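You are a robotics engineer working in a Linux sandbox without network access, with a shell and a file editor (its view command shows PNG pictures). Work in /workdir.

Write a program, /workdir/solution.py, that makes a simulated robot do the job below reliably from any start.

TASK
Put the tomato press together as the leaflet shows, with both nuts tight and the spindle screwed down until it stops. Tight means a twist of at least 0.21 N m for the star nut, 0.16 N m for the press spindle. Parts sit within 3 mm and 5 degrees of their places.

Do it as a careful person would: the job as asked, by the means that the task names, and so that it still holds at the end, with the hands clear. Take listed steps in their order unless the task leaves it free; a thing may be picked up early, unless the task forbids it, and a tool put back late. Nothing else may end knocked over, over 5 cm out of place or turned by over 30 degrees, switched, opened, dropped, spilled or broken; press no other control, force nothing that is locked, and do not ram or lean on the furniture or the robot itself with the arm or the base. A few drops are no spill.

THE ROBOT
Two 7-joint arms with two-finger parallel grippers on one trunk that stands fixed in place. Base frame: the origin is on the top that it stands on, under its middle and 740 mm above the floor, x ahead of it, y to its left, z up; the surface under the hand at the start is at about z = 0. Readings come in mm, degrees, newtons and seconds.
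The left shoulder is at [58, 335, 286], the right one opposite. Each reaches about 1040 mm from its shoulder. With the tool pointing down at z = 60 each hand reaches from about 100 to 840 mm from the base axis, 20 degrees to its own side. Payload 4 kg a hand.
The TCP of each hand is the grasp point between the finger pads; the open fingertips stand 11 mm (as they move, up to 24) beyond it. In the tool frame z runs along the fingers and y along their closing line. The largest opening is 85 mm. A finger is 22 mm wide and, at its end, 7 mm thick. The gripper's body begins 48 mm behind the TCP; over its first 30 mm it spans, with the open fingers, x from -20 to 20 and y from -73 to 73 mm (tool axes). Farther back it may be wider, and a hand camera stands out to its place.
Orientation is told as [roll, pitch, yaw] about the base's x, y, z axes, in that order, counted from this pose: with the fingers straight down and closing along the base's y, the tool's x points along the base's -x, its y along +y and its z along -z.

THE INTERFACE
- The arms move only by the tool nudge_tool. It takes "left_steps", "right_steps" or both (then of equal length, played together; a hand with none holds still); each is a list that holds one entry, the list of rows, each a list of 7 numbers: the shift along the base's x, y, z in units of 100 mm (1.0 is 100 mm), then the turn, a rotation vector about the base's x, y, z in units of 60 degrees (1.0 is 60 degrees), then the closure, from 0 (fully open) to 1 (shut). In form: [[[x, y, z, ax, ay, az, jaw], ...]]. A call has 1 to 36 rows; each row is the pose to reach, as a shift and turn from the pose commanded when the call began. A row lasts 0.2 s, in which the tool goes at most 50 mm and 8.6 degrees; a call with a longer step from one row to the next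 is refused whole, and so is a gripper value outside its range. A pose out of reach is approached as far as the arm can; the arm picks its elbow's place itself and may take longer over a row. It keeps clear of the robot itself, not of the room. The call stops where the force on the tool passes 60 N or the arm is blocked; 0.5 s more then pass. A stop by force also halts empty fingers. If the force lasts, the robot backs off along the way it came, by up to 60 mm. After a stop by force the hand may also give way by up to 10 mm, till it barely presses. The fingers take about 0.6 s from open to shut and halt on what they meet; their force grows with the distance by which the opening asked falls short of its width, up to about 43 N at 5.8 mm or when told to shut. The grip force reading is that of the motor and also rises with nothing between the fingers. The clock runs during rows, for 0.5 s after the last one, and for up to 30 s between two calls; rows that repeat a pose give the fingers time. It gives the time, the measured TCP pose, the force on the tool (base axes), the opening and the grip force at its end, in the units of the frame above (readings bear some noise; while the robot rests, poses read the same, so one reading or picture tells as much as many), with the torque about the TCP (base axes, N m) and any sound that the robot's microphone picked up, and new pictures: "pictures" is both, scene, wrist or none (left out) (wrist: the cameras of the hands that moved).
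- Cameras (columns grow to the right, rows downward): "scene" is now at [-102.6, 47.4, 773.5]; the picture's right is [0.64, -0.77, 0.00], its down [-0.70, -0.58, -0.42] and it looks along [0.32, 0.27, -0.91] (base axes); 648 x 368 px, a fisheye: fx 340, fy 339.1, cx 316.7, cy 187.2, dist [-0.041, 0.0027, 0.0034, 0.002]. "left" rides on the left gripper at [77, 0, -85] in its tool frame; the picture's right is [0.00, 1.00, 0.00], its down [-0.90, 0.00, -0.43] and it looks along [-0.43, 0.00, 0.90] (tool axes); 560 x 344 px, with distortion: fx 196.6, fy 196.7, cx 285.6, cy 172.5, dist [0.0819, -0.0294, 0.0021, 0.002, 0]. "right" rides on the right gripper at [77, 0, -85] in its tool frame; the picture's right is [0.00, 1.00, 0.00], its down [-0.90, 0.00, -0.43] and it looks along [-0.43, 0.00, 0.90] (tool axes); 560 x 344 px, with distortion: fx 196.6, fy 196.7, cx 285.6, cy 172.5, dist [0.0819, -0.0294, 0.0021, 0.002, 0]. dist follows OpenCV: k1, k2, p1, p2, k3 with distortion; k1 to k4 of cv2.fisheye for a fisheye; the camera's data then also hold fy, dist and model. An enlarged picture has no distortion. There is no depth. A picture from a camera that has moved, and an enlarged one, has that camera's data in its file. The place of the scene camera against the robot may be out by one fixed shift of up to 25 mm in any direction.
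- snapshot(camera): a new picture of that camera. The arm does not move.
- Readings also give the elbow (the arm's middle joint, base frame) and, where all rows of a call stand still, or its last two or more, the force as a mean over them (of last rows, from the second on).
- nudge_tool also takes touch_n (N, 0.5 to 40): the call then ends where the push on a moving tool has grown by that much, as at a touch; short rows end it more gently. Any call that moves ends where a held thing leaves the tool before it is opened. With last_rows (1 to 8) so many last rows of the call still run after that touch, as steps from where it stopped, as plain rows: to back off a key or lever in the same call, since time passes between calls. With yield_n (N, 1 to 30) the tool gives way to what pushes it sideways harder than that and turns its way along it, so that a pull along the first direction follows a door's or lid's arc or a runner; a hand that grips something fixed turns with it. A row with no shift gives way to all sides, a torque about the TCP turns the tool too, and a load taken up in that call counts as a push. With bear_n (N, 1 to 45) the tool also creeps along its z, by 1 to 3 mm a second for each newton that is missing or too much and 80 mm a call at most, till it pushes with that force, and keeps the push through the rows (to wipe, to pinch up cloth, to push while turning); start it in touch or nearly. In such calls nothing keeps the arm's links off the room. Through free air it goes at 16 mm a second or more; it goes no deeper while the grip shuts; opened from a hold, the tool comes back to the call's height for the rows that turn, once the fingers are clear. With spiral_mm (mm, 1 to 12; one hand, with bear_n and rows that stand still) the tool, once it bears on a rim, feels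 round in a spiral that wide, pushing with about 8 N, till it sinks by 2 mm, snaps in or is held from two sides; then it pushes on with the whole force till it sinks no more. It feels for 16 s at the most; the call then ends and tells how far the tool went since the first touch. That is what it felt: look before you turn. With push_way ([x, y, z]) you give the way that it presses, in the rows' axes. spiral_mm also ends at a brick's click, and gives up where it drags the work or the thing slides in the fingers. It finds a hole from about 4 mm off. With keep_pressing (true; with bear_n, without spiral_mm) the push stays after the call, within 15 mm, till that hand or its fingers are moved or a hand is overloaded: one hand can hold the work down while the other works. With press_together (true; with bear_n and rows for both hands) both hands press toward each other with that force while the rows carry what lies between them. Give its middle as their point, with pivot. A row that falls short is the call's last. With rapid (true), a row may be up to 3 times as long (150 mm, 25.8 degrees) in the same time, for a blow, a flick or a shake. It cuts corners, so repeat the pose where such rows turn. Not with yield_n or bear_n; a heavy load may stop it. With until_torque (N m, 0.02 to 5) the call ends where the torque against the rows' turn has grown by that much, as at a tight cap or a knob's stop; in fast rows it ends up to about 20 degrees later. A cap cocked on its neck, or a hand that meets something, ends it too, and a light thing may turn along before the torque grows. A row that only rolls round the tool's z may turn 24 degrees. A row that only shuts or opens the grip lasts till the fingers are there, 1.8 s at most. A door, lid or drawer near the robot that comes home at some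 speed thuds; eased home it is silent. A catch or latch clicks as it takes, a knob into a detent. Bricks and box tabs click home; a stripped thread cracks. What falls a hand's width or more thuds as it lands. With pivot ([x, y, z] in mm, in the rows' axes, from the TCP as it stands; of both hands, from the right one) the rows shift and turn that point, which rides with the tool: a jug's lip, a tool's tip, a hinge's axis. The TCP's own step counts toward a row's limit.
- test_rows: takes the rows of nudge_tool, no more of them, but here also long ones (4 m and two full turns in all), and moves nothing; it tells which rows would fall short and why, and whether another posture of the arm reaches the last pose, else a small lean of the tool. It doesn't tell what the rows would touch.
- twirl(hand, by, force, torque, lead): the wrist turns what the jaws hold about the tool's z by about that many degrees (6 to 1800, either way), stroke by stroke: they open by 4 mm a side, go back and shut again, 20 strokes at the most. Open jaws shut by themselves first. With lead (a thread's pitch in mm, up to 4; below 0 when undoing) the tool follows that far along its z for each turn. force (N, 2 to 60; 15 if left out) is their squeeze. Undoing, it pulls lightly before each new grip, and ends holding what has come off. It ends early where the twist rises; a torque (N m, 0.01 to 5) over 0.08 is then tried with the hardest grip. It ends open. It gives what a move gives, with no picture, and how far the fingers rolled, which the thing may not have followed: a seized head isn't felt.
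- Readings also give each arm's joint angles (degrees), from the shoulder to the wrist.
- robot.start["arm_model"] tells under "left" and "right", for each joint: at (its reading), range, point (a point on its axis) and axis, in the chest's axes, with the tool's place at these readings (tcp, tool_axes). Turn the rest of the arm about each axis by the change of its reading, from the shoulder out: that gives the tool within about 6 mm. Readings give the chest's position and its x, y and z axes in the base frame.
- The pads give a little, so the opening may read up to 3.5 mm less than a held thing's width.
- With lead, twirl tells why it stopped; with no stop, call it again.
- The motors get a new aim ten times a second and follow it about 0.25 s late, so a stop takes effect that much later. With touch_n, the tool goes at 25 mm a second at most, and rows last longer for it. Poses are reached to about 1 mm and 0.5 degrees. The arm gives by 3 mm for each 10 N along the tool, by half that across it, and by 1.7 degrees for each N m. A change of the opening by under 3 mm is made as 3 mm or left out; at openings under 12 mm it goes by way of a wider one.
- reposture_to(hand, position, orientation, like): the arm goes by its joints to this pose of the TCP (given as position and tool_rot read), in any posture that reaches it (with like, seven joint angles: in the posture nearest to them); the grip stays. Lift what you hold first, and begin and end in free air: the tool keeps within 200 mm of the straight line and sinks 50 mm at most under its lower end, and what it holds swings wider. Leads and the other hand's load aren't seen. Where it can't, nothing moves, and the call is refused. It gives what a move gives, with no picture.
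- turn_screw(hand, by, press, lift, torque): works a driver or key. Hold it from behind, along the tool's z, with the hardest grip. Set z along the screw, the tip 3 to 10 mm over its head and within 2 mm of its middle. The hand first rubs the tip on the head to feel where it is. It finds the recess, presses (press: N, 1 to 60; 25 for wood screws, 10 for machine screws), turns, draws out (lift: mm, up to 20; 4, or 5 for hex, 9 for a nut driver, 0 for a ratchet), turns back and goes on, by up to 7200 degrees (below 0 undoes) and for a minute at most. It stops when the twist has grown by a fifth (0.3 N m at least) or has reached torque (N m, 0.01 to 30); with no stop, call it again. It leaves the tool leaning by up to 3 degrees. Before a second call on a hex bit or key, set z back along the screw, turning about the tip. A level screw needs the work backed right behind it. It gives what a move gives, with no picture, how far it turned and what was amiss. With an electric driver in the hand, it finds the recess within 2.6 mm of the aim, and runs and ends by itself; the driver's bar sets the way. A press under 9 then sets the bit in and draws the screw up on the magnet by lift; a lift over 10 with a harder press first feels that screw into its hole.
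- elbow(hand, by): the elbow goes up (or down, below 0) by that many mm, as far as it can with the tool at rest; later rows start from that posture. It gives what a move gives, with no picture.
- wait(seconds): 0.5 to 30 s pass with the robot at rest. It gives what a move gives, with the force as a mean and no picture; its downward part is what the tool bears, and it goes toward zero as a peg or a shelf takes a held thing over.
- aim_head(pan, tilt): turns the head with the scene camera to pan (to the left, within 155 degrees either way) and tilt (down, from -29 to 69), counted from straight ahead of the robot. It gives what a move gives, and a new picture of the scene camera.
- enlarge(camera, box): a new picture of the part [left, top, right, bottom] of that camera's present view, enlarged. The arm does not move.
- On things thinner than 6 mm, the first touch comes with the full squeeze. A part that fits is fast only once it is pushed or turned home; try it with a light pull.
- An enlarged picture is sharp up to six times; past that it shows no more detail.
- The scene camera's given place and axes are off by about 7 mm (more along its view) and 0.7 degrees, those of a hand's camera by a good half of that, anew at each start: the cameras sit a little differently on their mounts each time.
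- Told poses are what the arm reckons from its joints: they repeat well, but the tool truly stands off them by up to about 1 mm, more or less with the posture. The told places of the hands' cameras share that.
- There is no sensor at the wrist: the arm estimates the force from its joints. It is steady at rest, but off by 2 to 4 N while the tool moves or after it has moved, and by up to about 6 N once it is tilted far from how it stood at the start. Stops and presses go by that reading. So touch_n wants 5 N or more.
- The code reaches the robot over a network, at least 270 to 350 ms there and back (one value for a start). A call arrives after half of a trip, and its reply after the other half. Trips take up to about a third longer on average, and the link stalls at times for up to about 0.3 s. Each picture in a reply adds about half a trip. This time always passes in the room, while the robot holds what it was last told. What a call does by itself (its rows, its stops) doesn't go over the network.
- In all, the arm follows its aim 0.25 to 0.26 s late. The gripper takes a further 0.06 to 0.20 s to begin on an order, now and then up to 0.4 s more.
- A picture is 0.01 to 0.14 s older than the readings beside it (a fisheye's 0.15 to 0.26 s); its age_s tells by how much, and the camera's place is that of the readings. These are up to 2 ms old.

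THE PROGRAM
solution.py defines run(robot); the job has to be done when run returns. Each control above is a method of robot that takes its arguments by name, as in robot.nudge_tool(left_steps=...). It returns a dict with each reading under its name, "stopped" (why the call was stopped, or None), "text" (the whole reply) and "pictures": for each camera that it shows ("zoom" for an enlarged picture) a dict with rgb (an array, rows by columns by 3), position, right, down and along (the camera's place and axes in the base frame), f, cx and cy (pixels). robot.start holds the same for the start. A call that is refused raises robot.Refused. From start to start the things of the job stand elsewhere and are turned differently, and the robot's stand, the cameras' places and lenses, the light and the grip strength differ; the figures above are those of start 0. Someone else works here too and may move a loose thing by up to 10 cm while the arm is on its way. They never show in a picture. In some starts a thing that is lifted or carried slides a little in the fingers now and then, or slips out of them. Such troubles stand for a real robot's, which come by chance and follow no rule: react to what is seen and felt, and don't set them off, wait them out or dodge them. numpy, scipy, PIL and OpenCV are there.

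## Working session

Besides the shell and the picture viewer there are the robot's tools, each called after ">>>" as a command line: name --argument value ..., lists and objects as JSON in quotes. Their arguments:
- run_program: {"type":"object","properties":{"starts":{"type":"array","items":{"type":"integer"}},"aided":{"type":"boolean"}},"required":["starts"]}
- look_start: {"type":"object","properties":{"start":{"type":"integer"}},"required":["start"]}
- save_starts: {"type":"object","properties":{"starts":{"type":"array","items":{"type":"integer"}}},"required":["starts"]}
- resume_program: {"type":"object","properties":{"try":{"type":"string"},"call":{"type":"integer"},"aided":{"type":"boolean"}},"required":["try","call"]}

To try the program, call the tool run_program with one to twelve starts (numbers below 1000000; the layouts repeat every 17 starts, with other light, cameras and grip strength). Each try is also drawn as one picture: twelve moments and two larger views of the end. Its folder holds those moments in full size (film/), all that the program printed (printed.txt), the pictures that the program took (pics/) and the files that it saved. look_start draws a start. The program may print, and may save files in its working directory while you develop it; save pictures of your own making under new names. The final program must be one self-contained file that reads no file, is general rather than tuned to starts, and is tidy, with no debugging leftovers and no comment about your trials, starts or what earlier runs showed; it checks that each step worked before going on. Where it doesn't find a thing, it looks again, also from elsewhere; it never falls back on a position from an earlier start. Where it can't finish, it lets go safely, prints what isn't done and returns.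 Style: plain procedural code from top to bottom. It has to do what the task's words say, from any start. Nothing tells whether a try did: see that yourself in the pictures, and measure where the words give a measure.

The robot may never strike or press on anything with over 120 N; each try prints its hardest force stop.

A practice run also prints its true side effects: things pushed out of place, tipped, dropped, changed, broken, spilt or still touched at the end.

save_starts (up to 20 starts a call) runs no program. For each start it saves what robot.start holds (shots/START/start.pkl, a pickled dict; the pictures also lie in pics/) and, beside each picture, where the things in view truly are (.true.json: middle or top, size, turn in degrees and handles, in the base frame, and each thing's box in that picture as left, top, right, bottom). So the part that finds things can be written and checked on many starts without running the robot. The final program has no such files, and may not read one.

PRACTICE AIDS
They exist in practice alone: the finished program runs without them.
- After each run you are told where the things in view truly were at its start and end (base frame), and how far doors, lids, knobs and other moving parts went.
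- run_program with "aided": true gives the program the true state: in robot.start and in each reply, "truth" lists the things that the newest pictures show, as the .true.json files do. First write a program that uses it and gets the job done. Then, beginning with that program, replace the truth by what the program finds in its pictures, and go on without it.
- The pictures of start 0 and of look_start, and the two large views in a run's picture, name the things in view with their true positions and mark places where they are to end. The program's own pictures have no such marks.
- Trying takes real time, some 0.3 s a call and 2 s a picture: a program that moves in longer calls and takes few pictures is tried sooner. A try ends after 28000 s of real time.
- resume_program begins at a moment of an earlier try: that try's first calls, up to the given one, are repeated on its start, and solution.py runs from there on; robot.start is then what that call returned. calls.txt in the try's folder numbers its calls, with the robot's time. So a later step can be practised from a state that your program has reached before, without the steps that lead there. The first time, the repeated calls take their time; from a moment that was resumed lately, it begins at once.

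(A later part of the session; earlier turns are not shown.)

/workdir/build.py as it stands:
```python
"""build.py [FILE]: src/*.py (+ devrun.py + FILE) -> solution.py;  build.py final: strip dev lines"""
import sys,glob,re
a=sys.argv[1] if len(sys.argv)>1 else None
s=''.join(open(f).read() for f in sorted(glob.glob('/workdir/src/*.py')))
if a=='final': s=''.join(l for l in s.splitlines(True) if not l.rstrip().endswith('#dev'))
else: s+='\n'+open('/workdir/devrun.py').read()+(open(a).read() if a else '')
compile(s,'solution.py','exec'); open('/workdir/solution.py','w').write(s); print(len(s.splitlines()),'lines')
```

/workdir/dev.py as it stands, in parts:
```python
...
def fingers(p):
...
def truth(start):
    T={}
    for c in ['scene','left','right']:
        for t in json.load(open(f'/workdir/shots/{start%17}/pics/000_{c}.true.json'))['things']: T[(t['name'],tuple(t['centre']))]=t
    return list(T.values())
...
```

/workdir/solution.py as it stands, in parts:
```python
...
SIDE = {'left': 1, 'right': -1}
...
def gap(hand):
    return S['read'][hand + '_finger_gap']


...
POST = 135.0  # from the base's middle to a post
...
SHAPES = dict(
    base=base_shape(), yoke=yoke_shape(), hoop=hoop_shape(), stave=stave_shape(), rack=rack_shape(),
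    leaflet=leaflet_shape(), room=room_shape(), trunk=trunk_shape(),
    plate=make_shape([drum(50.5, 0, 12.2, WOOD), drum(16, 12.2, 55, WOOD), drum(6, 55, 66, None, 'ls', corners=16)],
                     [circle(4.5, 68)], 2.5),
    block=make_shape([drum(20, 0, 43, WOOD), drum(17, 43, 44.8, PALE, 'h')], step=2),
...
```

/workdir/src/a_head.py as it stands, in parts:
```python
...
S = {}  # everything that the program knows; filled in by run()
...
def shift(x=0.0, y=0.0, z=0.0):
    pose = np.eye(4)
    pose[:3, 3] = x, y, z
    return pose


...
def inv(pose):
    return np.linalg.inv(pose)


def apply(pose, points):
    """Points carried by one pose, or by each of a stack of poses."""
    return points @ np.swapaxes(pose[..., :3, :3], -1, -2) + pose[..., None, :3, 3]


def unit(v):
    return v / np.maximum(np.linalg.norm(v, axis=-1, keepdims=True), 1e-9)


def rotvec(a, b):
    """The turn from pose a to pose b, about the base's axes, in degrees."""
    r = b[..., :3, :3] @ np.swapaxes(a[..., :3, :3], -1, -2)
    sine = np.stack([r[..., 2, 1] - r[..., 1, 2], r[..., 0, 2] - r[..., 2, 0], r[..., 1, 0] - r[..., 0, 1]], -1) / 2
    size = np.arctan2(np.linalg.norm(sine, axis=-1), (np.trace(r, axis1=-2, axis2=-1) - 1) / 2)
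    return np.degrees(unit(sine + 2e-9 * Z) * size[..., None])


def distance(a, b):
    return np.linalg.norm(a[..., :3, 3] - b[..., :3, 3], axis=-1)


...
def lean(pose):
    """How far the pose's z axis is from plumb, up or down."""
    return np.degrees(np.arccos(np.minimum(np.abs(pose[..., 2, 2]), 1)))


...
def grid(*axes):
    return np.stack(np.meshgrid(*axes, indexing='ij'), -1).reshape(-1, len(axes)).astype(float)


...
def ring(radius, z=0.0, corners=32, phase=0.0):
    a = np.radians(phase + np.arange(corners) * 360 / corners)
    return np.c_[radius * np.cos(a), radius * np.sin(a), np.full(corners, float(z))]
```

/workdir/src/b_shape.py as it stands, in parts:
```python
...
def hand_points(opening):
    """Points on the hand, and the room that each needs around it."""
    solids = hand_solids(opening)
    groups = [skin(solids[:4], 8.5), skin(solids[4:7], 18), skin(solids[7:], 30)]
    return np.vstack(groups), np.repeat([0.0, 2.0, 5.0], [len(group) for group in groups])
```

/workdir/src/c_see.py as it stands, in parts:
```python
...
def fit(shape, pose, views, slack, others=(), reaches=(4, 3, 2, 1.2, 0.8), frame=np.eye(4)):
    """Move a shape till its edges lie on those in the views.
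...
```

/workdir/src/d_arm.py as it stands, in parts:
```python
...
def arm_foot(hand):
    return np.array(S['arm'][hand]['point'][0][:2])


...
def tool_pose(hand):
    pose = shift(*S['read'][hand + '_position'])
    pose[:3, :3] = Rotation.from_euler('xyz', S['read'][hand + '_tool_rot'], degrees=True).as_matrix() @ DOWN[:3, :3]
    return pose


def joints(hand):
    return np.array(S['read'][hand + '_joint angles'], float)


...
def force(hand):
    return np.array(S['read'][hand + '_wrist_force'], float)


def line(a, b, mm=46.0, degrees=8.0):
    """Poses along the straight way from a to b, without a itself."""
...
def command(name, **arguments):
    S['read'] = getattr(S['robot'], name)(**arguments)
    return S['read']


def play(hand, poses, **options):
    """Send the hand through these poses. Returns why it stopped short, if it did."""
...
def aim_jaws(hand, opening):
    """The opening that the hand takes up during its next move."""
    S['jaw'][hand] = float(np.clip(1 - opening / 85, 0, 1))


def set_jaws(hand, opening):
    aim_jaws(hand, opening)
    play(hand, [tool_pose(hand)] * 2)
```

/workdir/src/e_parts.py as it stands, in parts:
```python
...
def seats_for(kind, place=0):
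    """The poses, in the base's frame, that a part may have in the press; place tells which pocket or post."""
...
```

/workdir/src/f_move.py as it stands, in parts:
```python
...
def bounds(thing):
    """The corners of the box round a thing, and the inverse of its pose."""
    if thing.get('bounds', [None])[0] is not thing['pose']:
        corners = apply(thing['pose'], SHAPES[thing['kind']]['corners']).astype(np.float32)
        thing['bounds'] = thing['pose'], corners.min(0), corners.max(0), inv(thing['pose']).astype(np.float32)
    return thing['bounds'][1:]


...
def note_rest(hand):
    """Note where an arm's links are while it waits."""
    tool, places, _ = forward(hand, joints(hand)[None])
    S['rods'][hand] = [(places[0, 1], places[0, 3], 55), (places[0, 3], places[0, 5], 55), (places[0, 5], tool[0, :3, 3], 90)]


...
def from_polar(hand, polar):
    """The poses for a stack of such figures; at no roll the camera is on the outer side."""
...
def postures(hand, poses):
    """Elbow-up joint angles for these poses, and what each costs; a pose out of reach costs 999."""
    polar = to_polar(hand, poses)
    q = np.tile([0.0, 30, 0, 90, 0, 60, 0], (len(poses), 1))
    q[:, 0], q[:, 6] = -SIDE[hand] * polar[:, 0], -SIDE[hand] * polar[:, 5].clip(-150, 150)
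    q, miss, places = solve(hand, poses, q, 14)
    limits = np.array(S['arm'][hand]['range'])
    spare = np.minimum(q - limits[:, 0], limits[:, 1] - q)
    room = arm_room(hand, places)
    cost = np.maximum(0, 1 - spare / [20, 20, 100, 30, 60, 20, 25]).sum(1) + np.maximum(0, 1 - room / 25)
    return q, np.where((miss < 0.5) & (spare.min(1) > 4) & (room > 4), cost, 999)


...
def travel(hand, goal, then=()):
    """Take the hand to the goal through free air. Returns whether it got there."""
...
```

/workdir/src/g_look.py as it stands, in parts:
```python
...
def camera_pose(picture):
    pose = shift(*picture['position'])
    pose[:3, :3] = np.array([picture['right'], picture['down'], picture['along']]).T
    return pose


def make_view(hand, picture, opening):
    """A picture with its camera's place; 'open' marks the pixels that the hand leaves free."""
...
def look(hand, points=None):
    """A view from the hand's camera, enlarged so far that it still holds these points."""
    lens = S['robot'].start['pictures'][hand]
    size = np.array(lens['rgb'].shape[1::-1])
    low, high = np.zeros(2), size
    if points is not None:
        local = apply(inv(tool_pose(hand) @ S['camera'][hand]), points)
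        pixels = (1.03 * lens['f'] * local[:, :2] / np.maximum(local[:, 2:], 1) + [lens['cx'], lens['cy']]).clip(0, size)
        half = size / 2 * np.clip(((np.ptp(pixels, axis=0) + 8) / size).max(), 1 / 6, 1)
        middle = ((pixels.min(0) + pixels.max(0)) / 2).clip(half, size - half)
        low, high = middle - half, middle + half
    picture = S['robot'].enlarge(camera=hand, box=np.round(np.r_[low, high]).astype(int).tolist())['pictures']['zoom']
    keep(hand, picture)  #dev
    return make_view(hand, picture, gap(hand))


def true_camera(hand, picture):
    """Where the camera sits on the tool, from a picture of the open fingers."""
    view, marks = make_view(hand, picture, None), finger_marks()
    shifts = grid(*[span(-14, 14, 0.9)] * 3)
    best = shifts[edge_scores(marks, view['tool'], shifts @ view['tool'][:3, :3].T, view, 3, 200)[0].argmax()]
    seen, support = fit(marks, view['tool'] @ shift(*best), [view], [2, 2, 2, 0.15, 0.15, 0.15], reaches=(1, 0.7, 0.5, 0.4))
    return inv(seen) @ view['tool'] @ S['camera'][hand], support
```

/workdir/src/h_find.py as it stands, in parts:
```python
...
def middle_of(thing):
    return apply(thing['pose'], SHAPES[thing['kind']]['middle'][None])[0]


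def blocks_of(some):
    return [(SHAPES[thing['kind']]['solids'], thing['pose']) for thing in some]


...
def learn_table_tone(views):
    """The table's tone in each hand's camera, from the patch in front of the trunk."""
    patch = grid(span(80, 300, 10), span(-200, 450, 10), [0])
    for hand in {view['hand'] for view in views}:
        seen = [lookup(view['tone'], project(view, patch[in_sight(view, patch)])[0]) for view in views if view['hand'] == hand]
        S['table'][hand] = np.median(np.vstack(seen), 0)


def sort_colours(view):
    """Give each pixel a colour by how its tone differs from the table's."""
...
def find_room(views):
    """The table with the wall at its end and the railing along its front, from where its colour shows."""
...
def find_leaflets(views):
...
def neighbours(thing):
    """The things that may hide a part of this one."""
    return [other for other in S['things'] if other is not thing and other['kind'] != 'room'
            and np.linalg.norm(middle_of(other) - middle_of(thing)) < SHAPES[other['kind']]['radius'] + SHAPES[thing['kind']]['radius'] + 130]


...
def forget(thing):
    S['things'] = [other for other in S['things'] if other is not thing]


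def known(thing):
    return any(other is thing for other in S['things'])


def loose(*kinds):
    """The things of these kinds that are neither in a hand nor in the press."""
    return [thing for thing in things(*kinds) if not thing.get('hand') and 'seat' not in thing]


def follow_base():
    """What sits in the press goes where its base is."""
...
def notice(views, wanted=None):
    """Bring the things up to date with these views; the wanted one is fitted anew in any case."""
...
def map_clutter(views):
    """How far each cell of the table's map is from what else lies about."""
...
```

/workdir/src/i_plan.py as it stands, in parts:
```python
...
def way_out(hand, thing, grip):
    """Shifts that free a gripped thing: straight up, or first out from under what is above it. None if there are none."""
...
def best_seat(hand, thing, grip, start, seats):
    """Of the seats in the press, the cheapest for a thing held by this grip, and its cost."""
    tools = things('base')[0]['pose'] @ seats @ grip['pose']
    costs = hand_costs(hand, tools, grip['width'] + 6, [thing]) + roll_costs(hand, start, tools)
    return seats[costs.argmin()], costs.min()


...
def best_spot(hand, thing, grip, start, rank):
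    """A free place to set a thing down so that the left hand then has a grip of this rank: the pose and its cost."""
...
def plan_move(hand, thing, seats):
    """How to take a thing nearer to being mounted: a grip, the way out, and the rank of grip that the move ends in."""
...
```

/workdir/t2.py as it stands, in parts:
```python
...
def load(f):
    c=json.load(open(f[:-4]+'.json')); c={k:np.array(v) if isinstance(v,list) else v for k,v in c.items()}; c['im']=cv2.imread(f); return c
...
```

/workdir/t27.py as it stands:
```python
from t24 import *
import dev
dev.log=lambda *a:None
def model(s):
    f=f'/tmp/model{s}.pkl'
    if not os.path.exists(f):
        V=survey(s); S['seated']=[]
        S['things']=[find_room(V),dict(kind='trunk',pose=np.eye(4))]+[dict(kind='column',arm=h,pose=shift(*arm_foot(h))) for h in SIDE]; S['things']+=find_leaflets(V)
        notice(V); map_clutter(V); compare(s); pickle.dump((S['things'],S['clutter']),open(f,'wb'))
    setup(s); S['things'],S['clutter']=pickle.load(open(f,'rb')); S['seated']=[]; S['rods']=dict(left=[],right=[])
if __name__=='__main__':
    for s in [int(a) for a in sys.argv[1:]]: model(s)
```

View /workdir/start0/pics/000_scene.png

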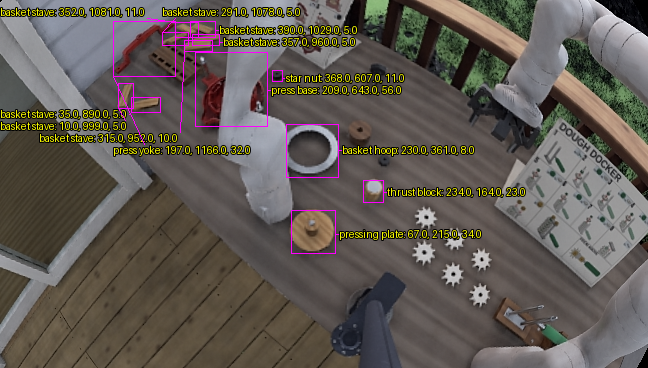

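```bash
cd /workdir
python3 - <<'E'
import re
s=open('src/f_move.py').read()
s=s.replace("(spare.min(1) > 4) & (room > 4)","((spare > [4, 4, 4, 2.2, 4, 4, 4]).all(1)) & (room > 4)")
open('src/f_move.py','w').write(s)
E
cat > src/j_handle.py <<'E'


# ---------------------------------------------------------------- taking and setting down

SAFE_HEIGHT = 128.0  # above all that may stand loose on the table


def box_round(thing, margin):
    low, high, _ = bounds(thing)
    return grid(*zip(low - margin * (X + Y), high + margin * (X + Y)))


def examine(hand, thing, margin):
    """Look at a thing and at what is around it. Returns whether it is still there."""
    notice([look(hand, box_round(thing, margin))], thing)
    return known(thing)


def lowest(hand, tool):
    """The height of the lowest point of the hand and its load."""
    points, thing = hand_points(int(round(gap(hand))))[0], S['held'][hand]
    if thing:
        points = np.vstack([points, apply(thing['grip'], SHAPES[thing['kind']]['corners'])])
    return apply(tool, points)[:, 2].min()


def go_over(hand, tool, height, back=0.0):
    """Travel to above this pose of the tool, drawn back along the fingers, with nothing lower than the height."""
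    near = tool @ shift(0, 0, -back)
    goal = shift(0, 0, max(0, height - lowest(hand, near))) @ near
    for inward in (0, 40, 90):
        high = shift(*-inward * unit(goal[:2, 3] - arm_foot(hand))) @ goal
        if postures(hand, high[None])[1][0] < 99:
            return travel(hand, high, line(high, near) + line(near, tool))
    return False


def feel(hand, goal, newtons=8):
    """Go straight and slowly to the goal, or till the hand meets something. Returns how far short it ended."""
    play(hand, line(tool_pose(hand), goal, 5), touch_n=newtons)
    log('  feel', S['read']['stopped'], (tool_pose(hand) - goal)[:3, 3], force(hand))  #dev
    return distance(tool_pose(hand), goal)


def draw_back(hand, length=APPROACH):
    play(hand, line(tool_pose(hand), tool_pose(hand) @ shift(0, 0, -length), 20))


def pick(plan, seats):
    """Look at a thing from above and from near by, grip it and lift it. Returns the plan that it followed, or None."""
    hand, thing = plan['hand'], plan['thing']
    for height, margin in ((SAFE_HEIGHT, 110), (0, 20)):
        aim_jaws(hand, plan['grip']['opening'])
        if not go_over(hand, thing['pose'] @ plan['grip']['pose'], height, APPROACH) or not examine(hand, thing, margin):
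            return None
        plan = plan_move(hand, thing, seats)
        if not plan:
            return None
    grip = plan['grip']
    tool, shifts = thing['pose'] @ grip['pose'], way_out(hand, thing, grip)
    log(' pick', thing['kind'], hand, middle_of(thing), 'aim', plan['aim'], 'lean', lean(tool), 'open', grip['opening'], check(thing))  #dev
    aim_jaws(hand, grip['opening'])
    if not go_over(hand, tool, 0, APPROACH):
        return None
    play(hand, line(tool_pose(hand), tool @ shift(0, 0, -28), 12))
    if feel(hand, tool) < 3:
        set_jaws(hand, 0)
        log('  gap', gap(hand), force(hand), (tool_pose(hand) - tool)[:3, 3])  #dev
        if -5 < gap(hand) - grip['width'] < 3:
            thing.update(hand=hand, grip=inv(grip['pose']), width=gap(hand))
            S['held'][hand] = thing
            corners = [tool_pose(hand)] + [shift(*step) @ tool for step in shifts]
            play(hand, [pose for a, b in zip(corners[:-1], corners[1:]) for pose in line(a, b, 14)])
            log('  lifted', gap(hand), force(hand), S['read']['left_wrist_torque'])  #dev
            return plan
        set_jaws(hand, grip['opening'])
    draw_back(hand)
    return None


def still_held(hand):
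    """Whether the load is still between the fingers; if it isn't, it has to be found anew."""
    thing = S['held'][hand]
    if thing and gap(hand) < thing['width'] - 4:
        log('  lost', thing['kind'], gap(hand))  #dev
        forget(thing)
        S['held'][hand] = None
    return S['held'][hand] is not None


def check_load(hand):
    """See how the load sits between the fingers. Returns whether it is there."""
    if not still_held(hand):
        return False
    thing = S['held'][hand]
    shape = SHAPES[thing['kind']]
    view = look(hand, apply(tool_pose(hand) @ thing['grip'], shape['corners']) * 1.0)
    pose, support = fit(shape, view['tool'] @ thing['grip'], [view], [3, 0.4, 3, 0.3, 3, 0.3], reaches=(5, 3, 2, 1.2, 0.8, 0.6),
                        frame=inv(thing['grip']))
    change = inv(view['tool']) @ pose @ inv(thing['grip'])  #dev
    log('  load', thing['kind'], change[:3, 3], rotvec(np.eye(4), change), 'support', '%.2f' % support, check(dict(thing, pose=pose)))  #dev
    if support > 0.4:
        thing['grip'] = inv(view['tool']) @ pose
    return True


def let_go(hand, spare):
    """Open the fingers by this much and draw them off the load."""
    thing = S['held'][hand]
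    thing.update(pose=tool_pose(hand) @ thing['grip'], hand=None, blur=1.0)
    S['held'][hand] = None
    set_jaws(hand, max(thing['width'], gap(hand)) + spare)
    draw_back(hand)


def set_down(plan):
    """Put the load on a free place from which the left hand can take it better. Returns whether it stands there."""
    hand, thing = plan['hand'], plan['thing']
    pose = best_spot(hand, thing, plan['grip'], tool_pose(hand), plan['aim'])[0]
    if pose is None or not go_over(hand, pose @ inv(thing['grip']), SAFE_HEIGHT):
        return False
    notice([look(hand)])
    if not still_held(hand) or not go_over(hand, pose @ inv(thing['grip']), 18) or not check_load(hand):
        return False
    tool = pose @ inv(thing['grip'])
    play(hand, line(tool_pose(hand), shift(0, 0, 8) @ tool, 10))
    feel(hand, shift(0, 0, -1.5) @ tool, 6)
    let_go(hand, 12)
    thing['pose'] = pose
    return True


# ---------------------------------------------------------------- mounting

ENTRY = dict(plate=23, block=13, stave=23, hoop=12, yoke=24, nut=2, spindle=2)  # how far over its seat a part first meets the press


def press_pose():
    return things('base')[0]['pose']


def press_top():
    return max(bounds(thing)[1][2] for thing in things('base') + S['seated'])


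def locate_press(hand):
    """Fit the base closely to a new picture. Returns whether it is there."""
    base = things('base')[0]
    view = look(hand, apply(base['pose'], np.vstack([ring(95, 32, 12), [[-POST, 0, 112], [POST, 0, 112]]])))
    pose, support = fit(SHAPES['base'], base['pose'], [view], [3, 3, 1, 0.1, 0.1, 2], blocks_of(neighbours(base)), (5, 3, 2, 1.2, 0.8, 0.6))
    log('  base', (pose - base['pose'])[:3, 3], rotvec(base['pose'], pose), pose[2, 3], 'support', '%.2f' % support, check(dict(base, pose=pose)))  #dev
    if support > 0.35:
        base.update(pose=pose, blur=0.1)
        follow_base()
    return support > 0.35


def mount(plan, seats):
    """Put the load on its seat in the press. Returns whether it sits there."""
    hand, thing = plan['hand'], plan['thing']
    kind = thing['kind']
    seat = best_seat(hand, thing, plan['grip'], tool_pose(hand), seats)[0]
    if not go_over(hand, press_pose() @ seat @ inv(thing['grip']), press_top() + 14) or not check_load(hand) or not locate_press(hand):
        return False
    tool = press_pose() @ seat @ inv(thing['grip'])
    play(hand, line(tool_pose(hand), shift(0, 0, tool_pose(hand)[2, 3] - tool[2, 3]) @ tool, 10))
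    if feel(hand, shift(0, 0, ENTRY[kind] + 7) @ tool) > 3 or not check_load(hand) or not locate_press(hand):
        return False
    tool = press_pose() @ seat @ inv(thing['grip'])
    play(hand, line(tool_pose(hand), shift(0, 0, ENTRY[kind] + 5) @ tool, 10))
    short = feel(hand, shift(0, 0, -12) @ tool)
    log('  seat height', (inv(press_pose()) @ tool_pose(hand) @ thing['grip'])[:3, 3] - seat[:3, 3])  #dev
    if short > 12 + ENTRY[kind] / 2 and kind not in ('nut', 'spindle'):
        play(hand, [tool_pose(hand)] * 3, bear_n=12, spiral_mm=4, push_way=[0, 0, -1])
        log('  spiral', S['read']['text'][:300], (inv(press_pose()) @ tool_pose(hand) @ thing['grip'])[:3, 3] - seat[:3, 3])  #dev
    if kind in ('nut', 'spindle'):
        for _ in range(8):
            reply = command('twirl', hand=hand, by=720, force=20, torque=0.26 if kind == 'nut' else 0.2, lead=1.25 if kind == 'nut' else 2)
            log('  twirl', reply['text'][:900], tool_pose(hand)[:3, 3], check(thing))  #dev
            if 'twist' in reply['text'] or reply['stopped']:
                break
    let_go(hand, 8)
    thing['seat'] = seat
    S['seated'].append(thing)
    follow_base()
    view = look(hand, box_round(thing, 15))
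    pose, support = fit(SHAPES[kind], thing['pose'], [view], [3, 3, 3, 2, 2, 2], blocks_of(neighbours(thing)))
    log('  sits', (inv(press_pose()) @ pose)[:3, 3] - seat[:3, 3], rotvec(thing['pose'], pose), 'support', '%.2f' % support, check(thing))  #dev
    return True
E
cat > src/k_job.py <<'E'


# ---------------------------------------------------------------- the job

LOOKOUT_HEIGHT = 430.0
# for each hand, the lookouts round its arm's foot: bearing, distance and the fingers' lean
LOOKOUTS = dict(right=[(-5, 380, -20), (35, 380, -10), (72, 380, -5)],
                left=[(88, 430, -25), (70, 260, 0), (48, 430, -25), (8, 380, -15), (-35, 360, -5), (-62, 300, 5)])
PARKED = dict(right=(0, 300), left=(60, 330))
JOB = [('plate', 0), ('block', 0)] + [('stave', n) for n in range(10)] + [('hoop', 0), ('yoke', 0), ('nut', 0), ('nut', 1), ('spindle', 0)]


def lookout(hand, bearing, reach, tilt=0):
    return from_polar(hand, [[bearing, reach, LOOKOUT_HEIGHT, 0, tilt, 0]])[0]


def park(hand):
    travel(hand, lookout(hand, *PARKED[hand]))
    note_rest(hand)


def survey():
    """Views of the whole table from both hands."""
    views = []
    for hand in ('right', 'left'):
        aim_jaws(hand, 0)
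        for spot in LOOKOUTS[hand]:
            if travel(hand, lookout(hand, *spot)):
                views.append(look(hand))
        if hand == 'right':
            park(hand)
    return views


def begin(robot):
    """Learn where the cameras sit, raise the hands, and find the room and all that is on the table."""
    S.update(robot=robot, read=robot.start, arm=robot.start['arm_model'], chest=np.array(robot.start['chest position']),
             held=dict(left=None, right=None), jaw=dict(left=0.0, right=0.0), rods=dict(left=[], right=[]), seated=[], table={},
             clutter=np.full((MAP_SIZE, MAP_SIZE), 99, np.float32))
    S['things'] = [dict(kind='trunk', pose=np.eye(4))] + [dict(kind='column', arm=hand, pose=shift(*arm_foot(hand))) for hand in SIDE]
    S['told'] = {hand: inv(tool_pose(hand)) @ camera_pose(robot.start['pictures'][hand]) for hand in SIDE}
    S['camera'] = dict(S['told'])
    for hand in SIDE:
        S['camera'][hand] = true_camera(hand, robot.enlarge(camera=hand, box=[135, 150, 435, 334])['pictures']['zoom'])[0]
        aim_jaws(hand, 0)
        play(hand, line(tool_pose(hand), shift(0, 0, LOOKOUT_HEIGHT - tool_pose(hand)[2, 3]) @ tool_pose(hand)))
    views = survey()
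    learn_table_tone(views)
    for view in views:
        sort_colours(view)
    S['things'].append(find_room(views))
    S['things'] += find_leaflets(views)
    notice(views)
    map_clutter(views)


def choose(kind, seats):
    """The plan for the handiest thing of this kind, with the left hand if it can."""
    order = sorted(loose(kind), key=lambda thing: (lean(thing['pose']) > 45, np.linalg.norm(middle_of(thing)[:2] - arm_foot('left')) - 10 * middle_of(thing)[2]))
    for hand in SIDE:
        for thing in order:
            plan = plan_move(hand, thing, seats)
            if plan:
                return plan
    return None


def do_step(kind, place):
    """Bring a part of this kind to its place in the press. Returns whether it sits there."""
    seats = seats_for(kind, place)
    for _ in range(6):
        plan = choose(kind, seats)
        if not plan:
            return False
        plan = pick(plan, seats)
        if plan and (set_down(plan) if plan['aim'] else mount(plan, seats)) and not plan['aim']:
            return True
        if S['held']['left'] or S['held']['right']:
            return False
    return False


def run(robot):
    begin(robot)
    for kind, place in JOB:
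        log('STEP', kind, place)  #dev
        if not do_step(kind, place):
            print('Not done: the %s and what follows it.' % kind)
            break
E
cat > devrun.py <<'E'
import pickle,time,sys
NAMES={'basket stave':'stave','basket hoop':'hoop','press base':'base','press yoke':'yoke','pressing plate':'plate','star nut':'nut','thrust block':'block'}
def log(*a):
    open('log.txt','a').write('%.0f '%S['read']['t']+' '.join(str(np.round(x,1)) if isinstance(x,(float,np.ndarray,np.floating)) else str(x) for x in a).replace('\n',' | ')+'\n')
def truths():
    t=S.get('truth') or []
    return t['things'] if isinstance(t,dict) else t
def check(thing):
    c=[t for t in truths() if NAMES.get(t['name'])==thing['kind']]
    if not c: return ''
    t=min(c,key=lambda t:np.linalg.norm(np.array(t['centre'])-middle_of(thing)))
    return 'TRUE-est %s yaw %s tilt %s z %s'%(np.round(np.array(t['centre'])-middle_of(thing),1),t['yaw'],t['tilt'],t['foot_top_z'])
def keep(hand,reply):
    S['truth']=reply.get('truth'); picture=reply['pictures']['zoom']
    p=dict(picture,hand=hand,gap=gap(hand),tool=tool_pose(hand),tag=sys._getframe(2).f_code.co_name,t=S['read']['t'],camera=S['camera'][hand],told=S['told'][hand],q={h:joints(h) for h in SIDE},
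           things=[{k:v for k,v in t.items() if k!='bounds'} for t in S['things']],truth=truths(),table=S['table'])
    p['rgb']=cv2.imencode('.png',p['rgb'])[1]
    S['npic']=S.get('npic',-1)+1; log('    pic',S['npic'],p['tag'])
    pickle.dump(p,open('views.pkl','ab'))
E
python3 - <<'E'
s=open('/workdir/src/g_look.py').read()
s=s.replace("""    picture = S['robot'].enlarge(camera=hand, box=np.round(np.r_[low, high]).astype(int).tolist())['pictures']['zoom']
    keep(hand, picture)  #dev
    return make_view(hand, picture, gap(hand))""","""    reply = S['robot'].enlarge(camera=hand, box=np.round(np.r_[low, high]).astype(int).tolist())
    for thing in filter(None, S['held'].values()):
        thing['pose'] = tool_pose(thing['hand']) @ thing['grip']
    keep(hand, reply)  #dev
    return make_view(hand, reply['pictures']['zoom'], gap(hand))""")
open('/workdir/src/g_look.py','w').write(s)
E
python3 t28.py 1 2 4 6 8 9 11 16 2>&1 | cut -c1-700
```

```text
1 3 pl:l/20/4.5  bl:l/0/2.8  st:l/0/1.5  st:l/0/2.7  st:l2/33/2.0 l/15/2.8  st:l1/0/3.9 l2/33/3.4 l/0/3.1  st:l2/33/2.7 l/15/3.2  st:l1/15/5.1 l2/33/2.2 l/15/2.6  st:l1/0/2.8 l2/33/2.4 l/0/2.5  st:l1/15/3.8 l2/33/2.4 l/0/2.4  st:l1/0/4.1 l2/33/2.2 l/0/2.5  st:l2/33/2.2 l/0/2.6  ho:l/0/3.4  yo:l/0/2.4  nu:l2/40/3.7 l/0/2.2  nu:l2/20/3.1 l/0/3.0  sp:l2/0/3.6 l/72/3.3 
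2 2 pl:l/20/4.5  bl:l/20/2.9  st:l/15/2.2  st:l1/2/3.1 l2/33/1.9 l/15/3.5  st:l2/33/4.1 l/15/2.6  st:l2/33/2.4 l/0/2.9  st:l1/0/2.5 l2/33/1.7 l/0/2.8  st:l2/33/1.9 l/0/2.7  st:l2/33/2.8 l/15/2.8  st:l2/33/3.3 l/0/3.1  st:l2/33/2.5 l/0/3.5  st:l2/33/2.8 l/0/3.6  ho:l2/25/3.6 l/0/3.0  yo:l/0/2.6  nu:l/0/2.7  nu:l/0/1.6  sp:l2/0/3.3 l/72/3.3 
4 2 pl:l2/40/4.3 l/20/5.2  bl:l/20/3.4  st:l/15/2.6  st:l2/33/3.9 l/15/3.0  st:l1/18/4.4 l2/34/3.3 l/0/3.4  st:l1/15/5.2 l2/33/2.7 l/15/3.4  st:l2/33/2.2 l/15/3.1  st:l2/33/4.1 l/15/3.6  st:l2/33/1.8 l/15/3.4  st:l2/33/4.0 l/15/4.5  st:l2/33/4.5 l/15/4.1  st:l2/33/3.9 l/15/3.4  ho:l/0/4.6  yo:l/0/3.1  nu:l/0/3.3  nu:l/0/2.1  sp:l2/0/3.7 l/72/4.1 
6 2 pl:l/20/4.1  bl:l2/40/4.1 l/20/2.7  st:l2/33/3.6 l/15/2.7  st:l2/33/2.4 l/15/3.8  st:l2/33/3.2 l/15/3.4  st:l2/33/2.8 l/15/3.1  st:l2/33/2.9 l/15/3.3  st:l2/33/2.3 l/15/3.3  st:l2/33/3.1 l/15/3.1  st:l2/33/4.3 l/15/2.9  st:l2/33/2.6 l/15/3.1  st:l2/33/4.8 l/0/3.4  ho:l/0/3.4  yo:l/0/2.9  nu:l2/40/3.5 l2/0/3.4 l2/0/2.9 l2/0/2.3  nu:l/0/2.2  sp:l2/0/3.0 l/72/4.3 
8 1 pl:l/20/4.1  bl:l/0/2.9  st:l/15/2.1  st:l/0/2.7  st:l2/37/3.0 l/15/2.7  st:l2/33/2.1 l/0/2.7  st:l1/0/3.1 l2/33/2.1 l/0/2.6  st:l2/33/3.3 l/15/3.1  st:l2/33/3.6 l/15/2.7  st:l1/0/2.7 l2/33/2.0 l/0/3.2  st:l2/33/2.2 l/15/3.7  st:FAIL[] ho:l/0/3.9  yo:l/0/2.9  nu:l2/40/3.4 l/0/3.6  nu:l/0/2.5  sp:l2/0/2.9 l/72/3.5 
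9 2 pl:l/20/4.2  bl:l/20/1.6  st:l/15/2.1  st:l2/33/2.5 l/15/2.7  st:l2/36/3.7 l/15/2.8  st:l2/33/2.6 l/0/2.7  st:l2/32/2.3 l/0/2.9  st:l1/0/2.4 l2/33/2.5 l/0/2.5  st:l1/0/2.6 l2/33/2.4 l/0/2.8  st:l1/0/3.2 l2/33/2.4 l/0/3.1  st:l2/33/2.5 l/0/3.2  st:l2/33/2.8 l/15/3.0  ho:l2/25/3.3 l/0/3.0  yo:l/15/3.3  nu:l/0/2.5  nu:l/0/1.8  sp:l2/0/2.4 l/72/2.9 
11 2 pl:l/20/4.2  bl:l/0/3.2  st:l2/33/3.8 l/15/2.0  st:l2/33/2.0 l/15/2.5  st:l1/0/2.8 l2/33/1.5 l/15/2.6  st:l2/35/3.1 l/0/2.6  st:l1/18/3.2 l2/33/1.5 l/0/2.6  st:l2/33/1.8 l/0/2.6  st:l2/33/2.5 l/15/2.9  st:l1/0/2.7 l2/33/1.5 l/15/3.1  st:l2/33/2.9 l/15/3.4  st:FAIL[[207, 1044, 5]] ho:l2/25/3.2 l/0/4.0  yo:l/0/2.6  nu:l/0/3.7  nu:l/0/2.9  sp:l2/0/3.1 l/72/3.4 
16 1 pl:l/0/4.4  bl:l2/40/4.2 l/20/3.2  st:l/15/1.8  st:l/0/2.2  st:l2/33/2.9 l/0/2.4  st:l2/33/1.7 l/0/2.4  st:l1/0/2.9 l2/33/2.1 l/0/2.2  st:l2/33/2.3 l/0/2.5  st:l2/33/2.2 l/0/3.2  st:l1/0/2.6 l2/33/1.6 l/15/2.7  st:l1/0/3.4 l2/33/2.5 l/0/2.9  st:l2/33/4.0 l/0/2.8  ho:l/0/3.6  yo:l/0/2.4  nu:l/0/4.1  nu:l/0/2.4  sp:FAIL[[100, 20, 18]]
```

```bash
cd /workdir; python3 - <<'E'
from dev import *
c={s:[t['centre'][:2] for t in truth(s) if t['name']=='press base'] for s in range(17)}
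print(c)
open('devrun.py','a').write("BASES=%r\ndef layout(robot):\n    t=robot.start['truth']; t=t['things'] if isinstance(t,dict) else t\n    c=[x['centre'][:2] for x in t if x['name']=='press base'][0]\n    return min(BASES,key=lambda s:np.linalg.norm(np.array(BASES[s])-c))\n"%{s:v[0] for s,v in c.items()})
E
cat > x3.py <<'E'
_run=run
def run(robot):
    JOB[:]={2:[('plate',0),('block',0),('stave',0),('stave',1),('stave',2)],9:[('yoke',0),('nut',0),('spindle',0)],8:[('yoke',0),('nut',1),('nut',0)],16:[('stave',k) for k in range(4)]}[layout(robot)]
    _run(robot)
E
python3 build.py x3.py
```

```text
{0: [[209.0, 643.0]], 1: [[393.0, 300.0]], 2: [[322.0, 300.0]], 3: [[393.0, 229.0]], 4: [[252.0, 229.0]], 5: [[266.0, 540.0]], 6: [[274.0, 492.0]], 7: [[393.0, 300.0]], 8: [[266.0, 490.0]], 9: [[266.0, 590.0]], 10: [[193.0, 593.0]], 11: [[266.0, 490.0]], 12: [[266.0, 590.0]], 13: [[100.0, 606.0]], 14: [[266.0, 590.0]], 15: [[322.0, 300.0]], 16: [[393.0, 300.0]]}
1699 lines
```

```bash
cd /workdir; sed -i 's/,16:\[/,1:[/' x3.py; python3 build.py x3.py
```

```text
1699 lines
```

>>> run_program --starts '[2,9,8,16]' --aided true

```text
start 2: the program ran to its end; ended at 67 s after 36 calls; force stops 0; side effects: none; picture: runs/011_start2/film.png
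truly, at the start (base frame, mm): press base middle [322.0, 300.0, 56.0], turned -135.0 degrees; basket stave middle [614.0, 721.0, 5.0], turned -178.0 degrees; basket stave middle [304.0, 619.0, 5.0], turned -92.0 degrees; basket stave middle [370.0, 559.0, 5.0], turned -69.0 degrees; basket stave middle [340.0, 707.0, 50.0], turned -98.0 degrees; basket stave middle [720.0, 313.0, 5.0], turned -140.0 degrees; basket stave middle [685.0, 605.0, 5.0], turned -168.0 degrees; basket stave middle [501.0, 447.0, 21.0], turned -123.0 degrees; basket stave middle [598.0, 362.0, 5.0], turned 56.0 degrees; basket stave middle [437.0, 770.0, 5.0], turned 86.0 degrees; basket stave middle [774.0, 434.0, 5.0], turned 126.0 degrees; pressing plate middle [-133.0, 194.0, 34.0], turned 53.0 degrees; thrust block middle [48.0, -111.0, 23.0], turned -86.0 degrees; basket hoop middle [100.0, 167.0, 8.0], turned -144.0 degrees; press yoke middle [583.0, 435.0, 32.0], turned -135.0 degrees; star nut middle [480.0, 193.0, 11.0], turned -38.0 degrees
truly, at the end (base frame, mm): press base middle [322.0, 300.0, 56.0], turned -135.0 degrees; basket stave middle [614.0, 721.0, 5.0], turned -178.0 degrees; basket stave middle [304.0, 619.0, 5.0], turned -92.0 degrees; basket stave middle [370.0, 559.0, 5.0], turned -69.0 degrees; basket stave middle [340.0, 707.0, 50.0], turned -98.0 degrees; basket stave middle [720.0, 313.0, 5.0], turned -140.0 degrees; basket stave middle [685.0, 605.0, 5.0], turned -168.0 degrees; basket stave middle [501.0, 447.0, 21.0], turned -123.0 degrees; basket stave middle [598.0, 362.0, 5.0], turned 56.0 degrees; basket stave middle [437.0, 770.0, 5.0], turned 86.0 degrees; basket stave middle [774.0, 434.0, 5.0], turned 126.0 degrees; pressing plate middle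 [-133.0, 194.0, 34.0], turned 53.0 degrees; thrust block middle [48.0, -111.0, 23.0], turned -86.0 degrees; basket hoop middle [100.0, 167.0, 8.0], turned -144.0 degrees; press yoke middle [583.0, 435.0, 32.0], turned -135.0 degrees; star nut middle [480.0, 193.0, 11.0], turned -38.0 degrees
Not done: the plate and what follows it.

start 9: the program ran to its end; ended at 71 s after 36 calls; force stops 0; side effects: none; picture: runs/011_start9/film.png
truly, at the start (base frame, mm): press base middle [266.0, 590.0, 56.0], turned -90.0 degrees; basket stave middle [46.0, 789.0, 5.0], turned -178.0 degrees; basket stave middle [286.0, 830.0, 50.0], turned -87.0 degrees; basket stave middle [198.0, 1130.0, 5.0], turned 21.0 degrees; basket stave middle [107.0, 921.0, 11.0], turned -114.0 degrees; basket stave middle [30.0, 1000.0, 5.0], turned -134.0 degrees; basket stave middle [131.0, 969.0, 5.0], turned -157.0 degrees; basket stave middle [315.0, 831.0, 5.0], turned -12.0 degrees; basket stave middle [420.0, 672.0, 5.0], turned -101.0 degrees; basket stave middle [111.0, 873.0, 5.0], turned 86.0 degrees; basket stave middle [99.0, 629.0, 5.0], turned 61.0 degrees; pressing plate middle [164.0, 151.0, 34.0], turned -47.0 degrees; thrust block middle [406.0, 390.0, 23.0], turned 50.0 degrees; basket hoop middle [198.0, 336.0, 8.0], turned -94.0 degrees; press yoke middle [476.0, 969.0, 32.0], turned -62.0 degrees; star nut middle [412.0, 508.0, 11.0], turned -51.0 degrees
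truly, at the end (base frame, mm): press base middle [266.0, 590.0, 56.0], turned -90.0 degrees; basket stave middle [46.0, 789.0, 5.0], turned -178.0 degrees; basket stave middle [286.0, 830.0, 50.0], turned -87.0 degrees; basket stave middle [198.0, 1130.0, 5.0], turned 21.0 degrees; basket stave middle [107.0, 921.0, 11.0], turned -114.0 degrees; basket stave middle [30.0, 1000.0, 5.0], turned -134.0 degrees; basket stave middle [131.0, 969.0, 5.0], turned -157.0 degrees; basket stave middle [315.0, 831.0, 5.0], turned -12.0 degrees; basket stave middle [420.0, 672.0, 5.0], turned -101.0 degrees; basket stave middle [111.0, 873.0, 5.0], turned 86.0 degrees; basket stave middle [99.0, 629.0, 5.0], turned 61.0 degrees; pressing plate middle [164.0, 151.0, 34.0], turned -47.0 degrees; thrust block middle [406.0, 390.0, 23.0], turned 50.0 degrees; basket hoop middle [198.0, 336.0, 8.0], turned -94.0 degrees; press yoke middle [476.0, 969.0, 32.0], turned -62.0 degrees; star nut middle [412.0, 508.0, 11.0], turned -51.0 degrees
Not done: the yoke and what follows it.

start 8: the program ran to its end; ended at 70 s after 36 calls; force stops 0; side effects: none; picture: runs/011_start8/film.png
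truly, at the start (base frame, mm): press base middle [266.0, 490.0, 56.0], turned -90.0 degrees; basket stave middle [156.0, 1006.0, 5.0], turned 124.0 degrees; basket stave middle [310.0, 771.0, 5.0], turned 170.0 degrees; basket stave middle [87.0, 593.0, 5.0], turned 36.0 degrees; basket stave middle [457.0, 649.0, 50.0], turned 104.0 degrees; basket stave middle [405.0, 605.0, 5.0], turned 175.0 degrees; basket stave middle [132.0, 917.0, 5.0], turned 5.0 degrees; basket stave middle [129.0, 736.0, 5.0], turned 169.0 degrees; basket stave middle [317.0, 740.0, 15.0], turned 23.0 degrees; basket stave middle [413.0, 511.0, 50.0], turned 168.0 degrees; basket stave middle [101.0, 465.0, 5.0], turned -135.0 degrees; pressing plate middle [242.0, 10.0, 34.0], turned -155.0 degrees; thrust block middle [523.0, 144.0, 23.0], turned 40.0 degrees; basket hoop middle [214.0, 205.0, 8.0], turned -86.0 degrees; press yoke middle [410.0, 833.0, 32.0], turned 87.0 degrees; star nut middle [384.0, 274.0, 11.0], turned 177.0 degrees
truly, at the end (base frame, mm): press base middle [266.0, 490.0, 56.0], turned -90.0 degrees; basket stave middle [156.0, 1006.0, 5.0], turned 124.0 degrees; basket stave middle [310.0, 771.0, 5.0], turned 170.0 degrees; basket stave middle [87.0, 593.0, 5.0], turned 36.0 degrees; basket stave middle [457.0, 649.0, 50.0], turned 104.0 degrees; basket stave middle [405.0, 605.0, 5.0], turned 175.0 degrees; basket stave middle [132.0, 917.0, 5.0], turned 5.0 degrees; basket stave middle [129.0, 736.0, 5.0], turned 169.0 degrees; basket stave middle [317.0, 740.0, 15.0], turned 23.0 degrees; basket stave middle [413.0, 511.0, 50.0], turned 168.0 degrees; basket stave middle [101.0, 465.0, 5.0], turned -135.0 degrees; pressing plate middle [242.0, 10.0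, 34.0], turned -155.0 degrees; thrust block middle [523.0, 144.0, 23.0], turned 40.0 degrees; basket hoop middle [214.0, 205.0, 8.0], turned -86.0 degrees; press yoke middle [410.0, 833.0, 32.0], turned 87.0 degrees; star nut middle [384.0, 274.0, 11.0], turned 177.0 degrees
Not done: the yoke and what follows it.

start 16: the program ran to its end; ended at 248 s after 143 calls; force stops 0; side effects: none; picture: runs/011_start16/film.png
truly, at the start (base frame, mm): press base middle [393.0, 300.0, 56.0], turned -135.0 degrees; basket stave middle [566.0, 438.0, 50.0], turned 113.0 degrees; basket stave middle [653.0, 726.0, 5.0], turned 29.0 degrees; basket stave middle [536.0, 672.0, 5.0], turned -41.0 degrees; basket stave middle [473.0, 579.0, 50.0], turned 59.0 degrees; basket stave middle [518.0, 205.0, 5.0], turned -104.0 degrees; basket stave middle [651.0, 347.0, 10.0], turned -155.0 degrees; basket stave middle [701.0, 404.0, 5.0], turned -103.0 degrees; basket stave middle [317.0, 499.0, 5.0], turned -92.0 degrees; basket stave middle [607.0, 310.0, 5.0], turned -15.0 degrees; basket stave middle [421.0, 515.0, 5.0], turned 36.0 degrees; pressing plate middle [172.0, -151.0, 34.0], turned -175.0 degrees; thrust block middle [28.0, 242.0, 23.0], turned -5.0 degrees; basket hoop middle [188.0, 158.0, 8.0], turned -137.0 degrees; press yoke middle [654.0, 435.0, 32.0], turned -135.0 degrees; star nut middle [345.0, -71.0, 11.0], turned 107.0 degrees
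truly, at the end (base frame, mm): press base middle [393.0, 300.0, 56.0], turned -135.0 degrees; basket stave middle [391.0, 353.0, 68.0], turned -171.0 degrees; basket stave middle [653.0, 726.0, 5.0], turned 29.0 degrees; basket stave middle [536.0, 672.0, 5.0], turned -41.0 degrees; basket stave middle [428.0, 347.0, 68.0], turned -27.0 degrees; basket stave middle [518.0, 205.0, 5.0], turned -104.0 degrees; basket stave middle [651.0, 347.0, 10.0], turned -155.0 degrees; basket stave middle [701.0, 404.0, 5.0], turned -103.0 degrees; basket stave middle [357.0, 336.0, 68.0], turned -135.0 degrees; basket stave middle [607.0, 310.0, 5.0], turned -15.0 degrees; basket stave middle [340.0, 302.0, 68.0], turned 81.0 degrees; pressing plate middle [172.0, -151.0, 34.0], turned -175.0 degrees; thrust block middle [28.0, 242.0, 23.0], turned -5.0 degrees; basket hoop middle [188.0, 158.0, 8.0], turned -137.0 degrees; press yoke middle [654.0, 435.0, 32.0], turned -135.0 degrees; star nut middle [345.0, -71.0, 11.0], turned 107.0 degrees
```

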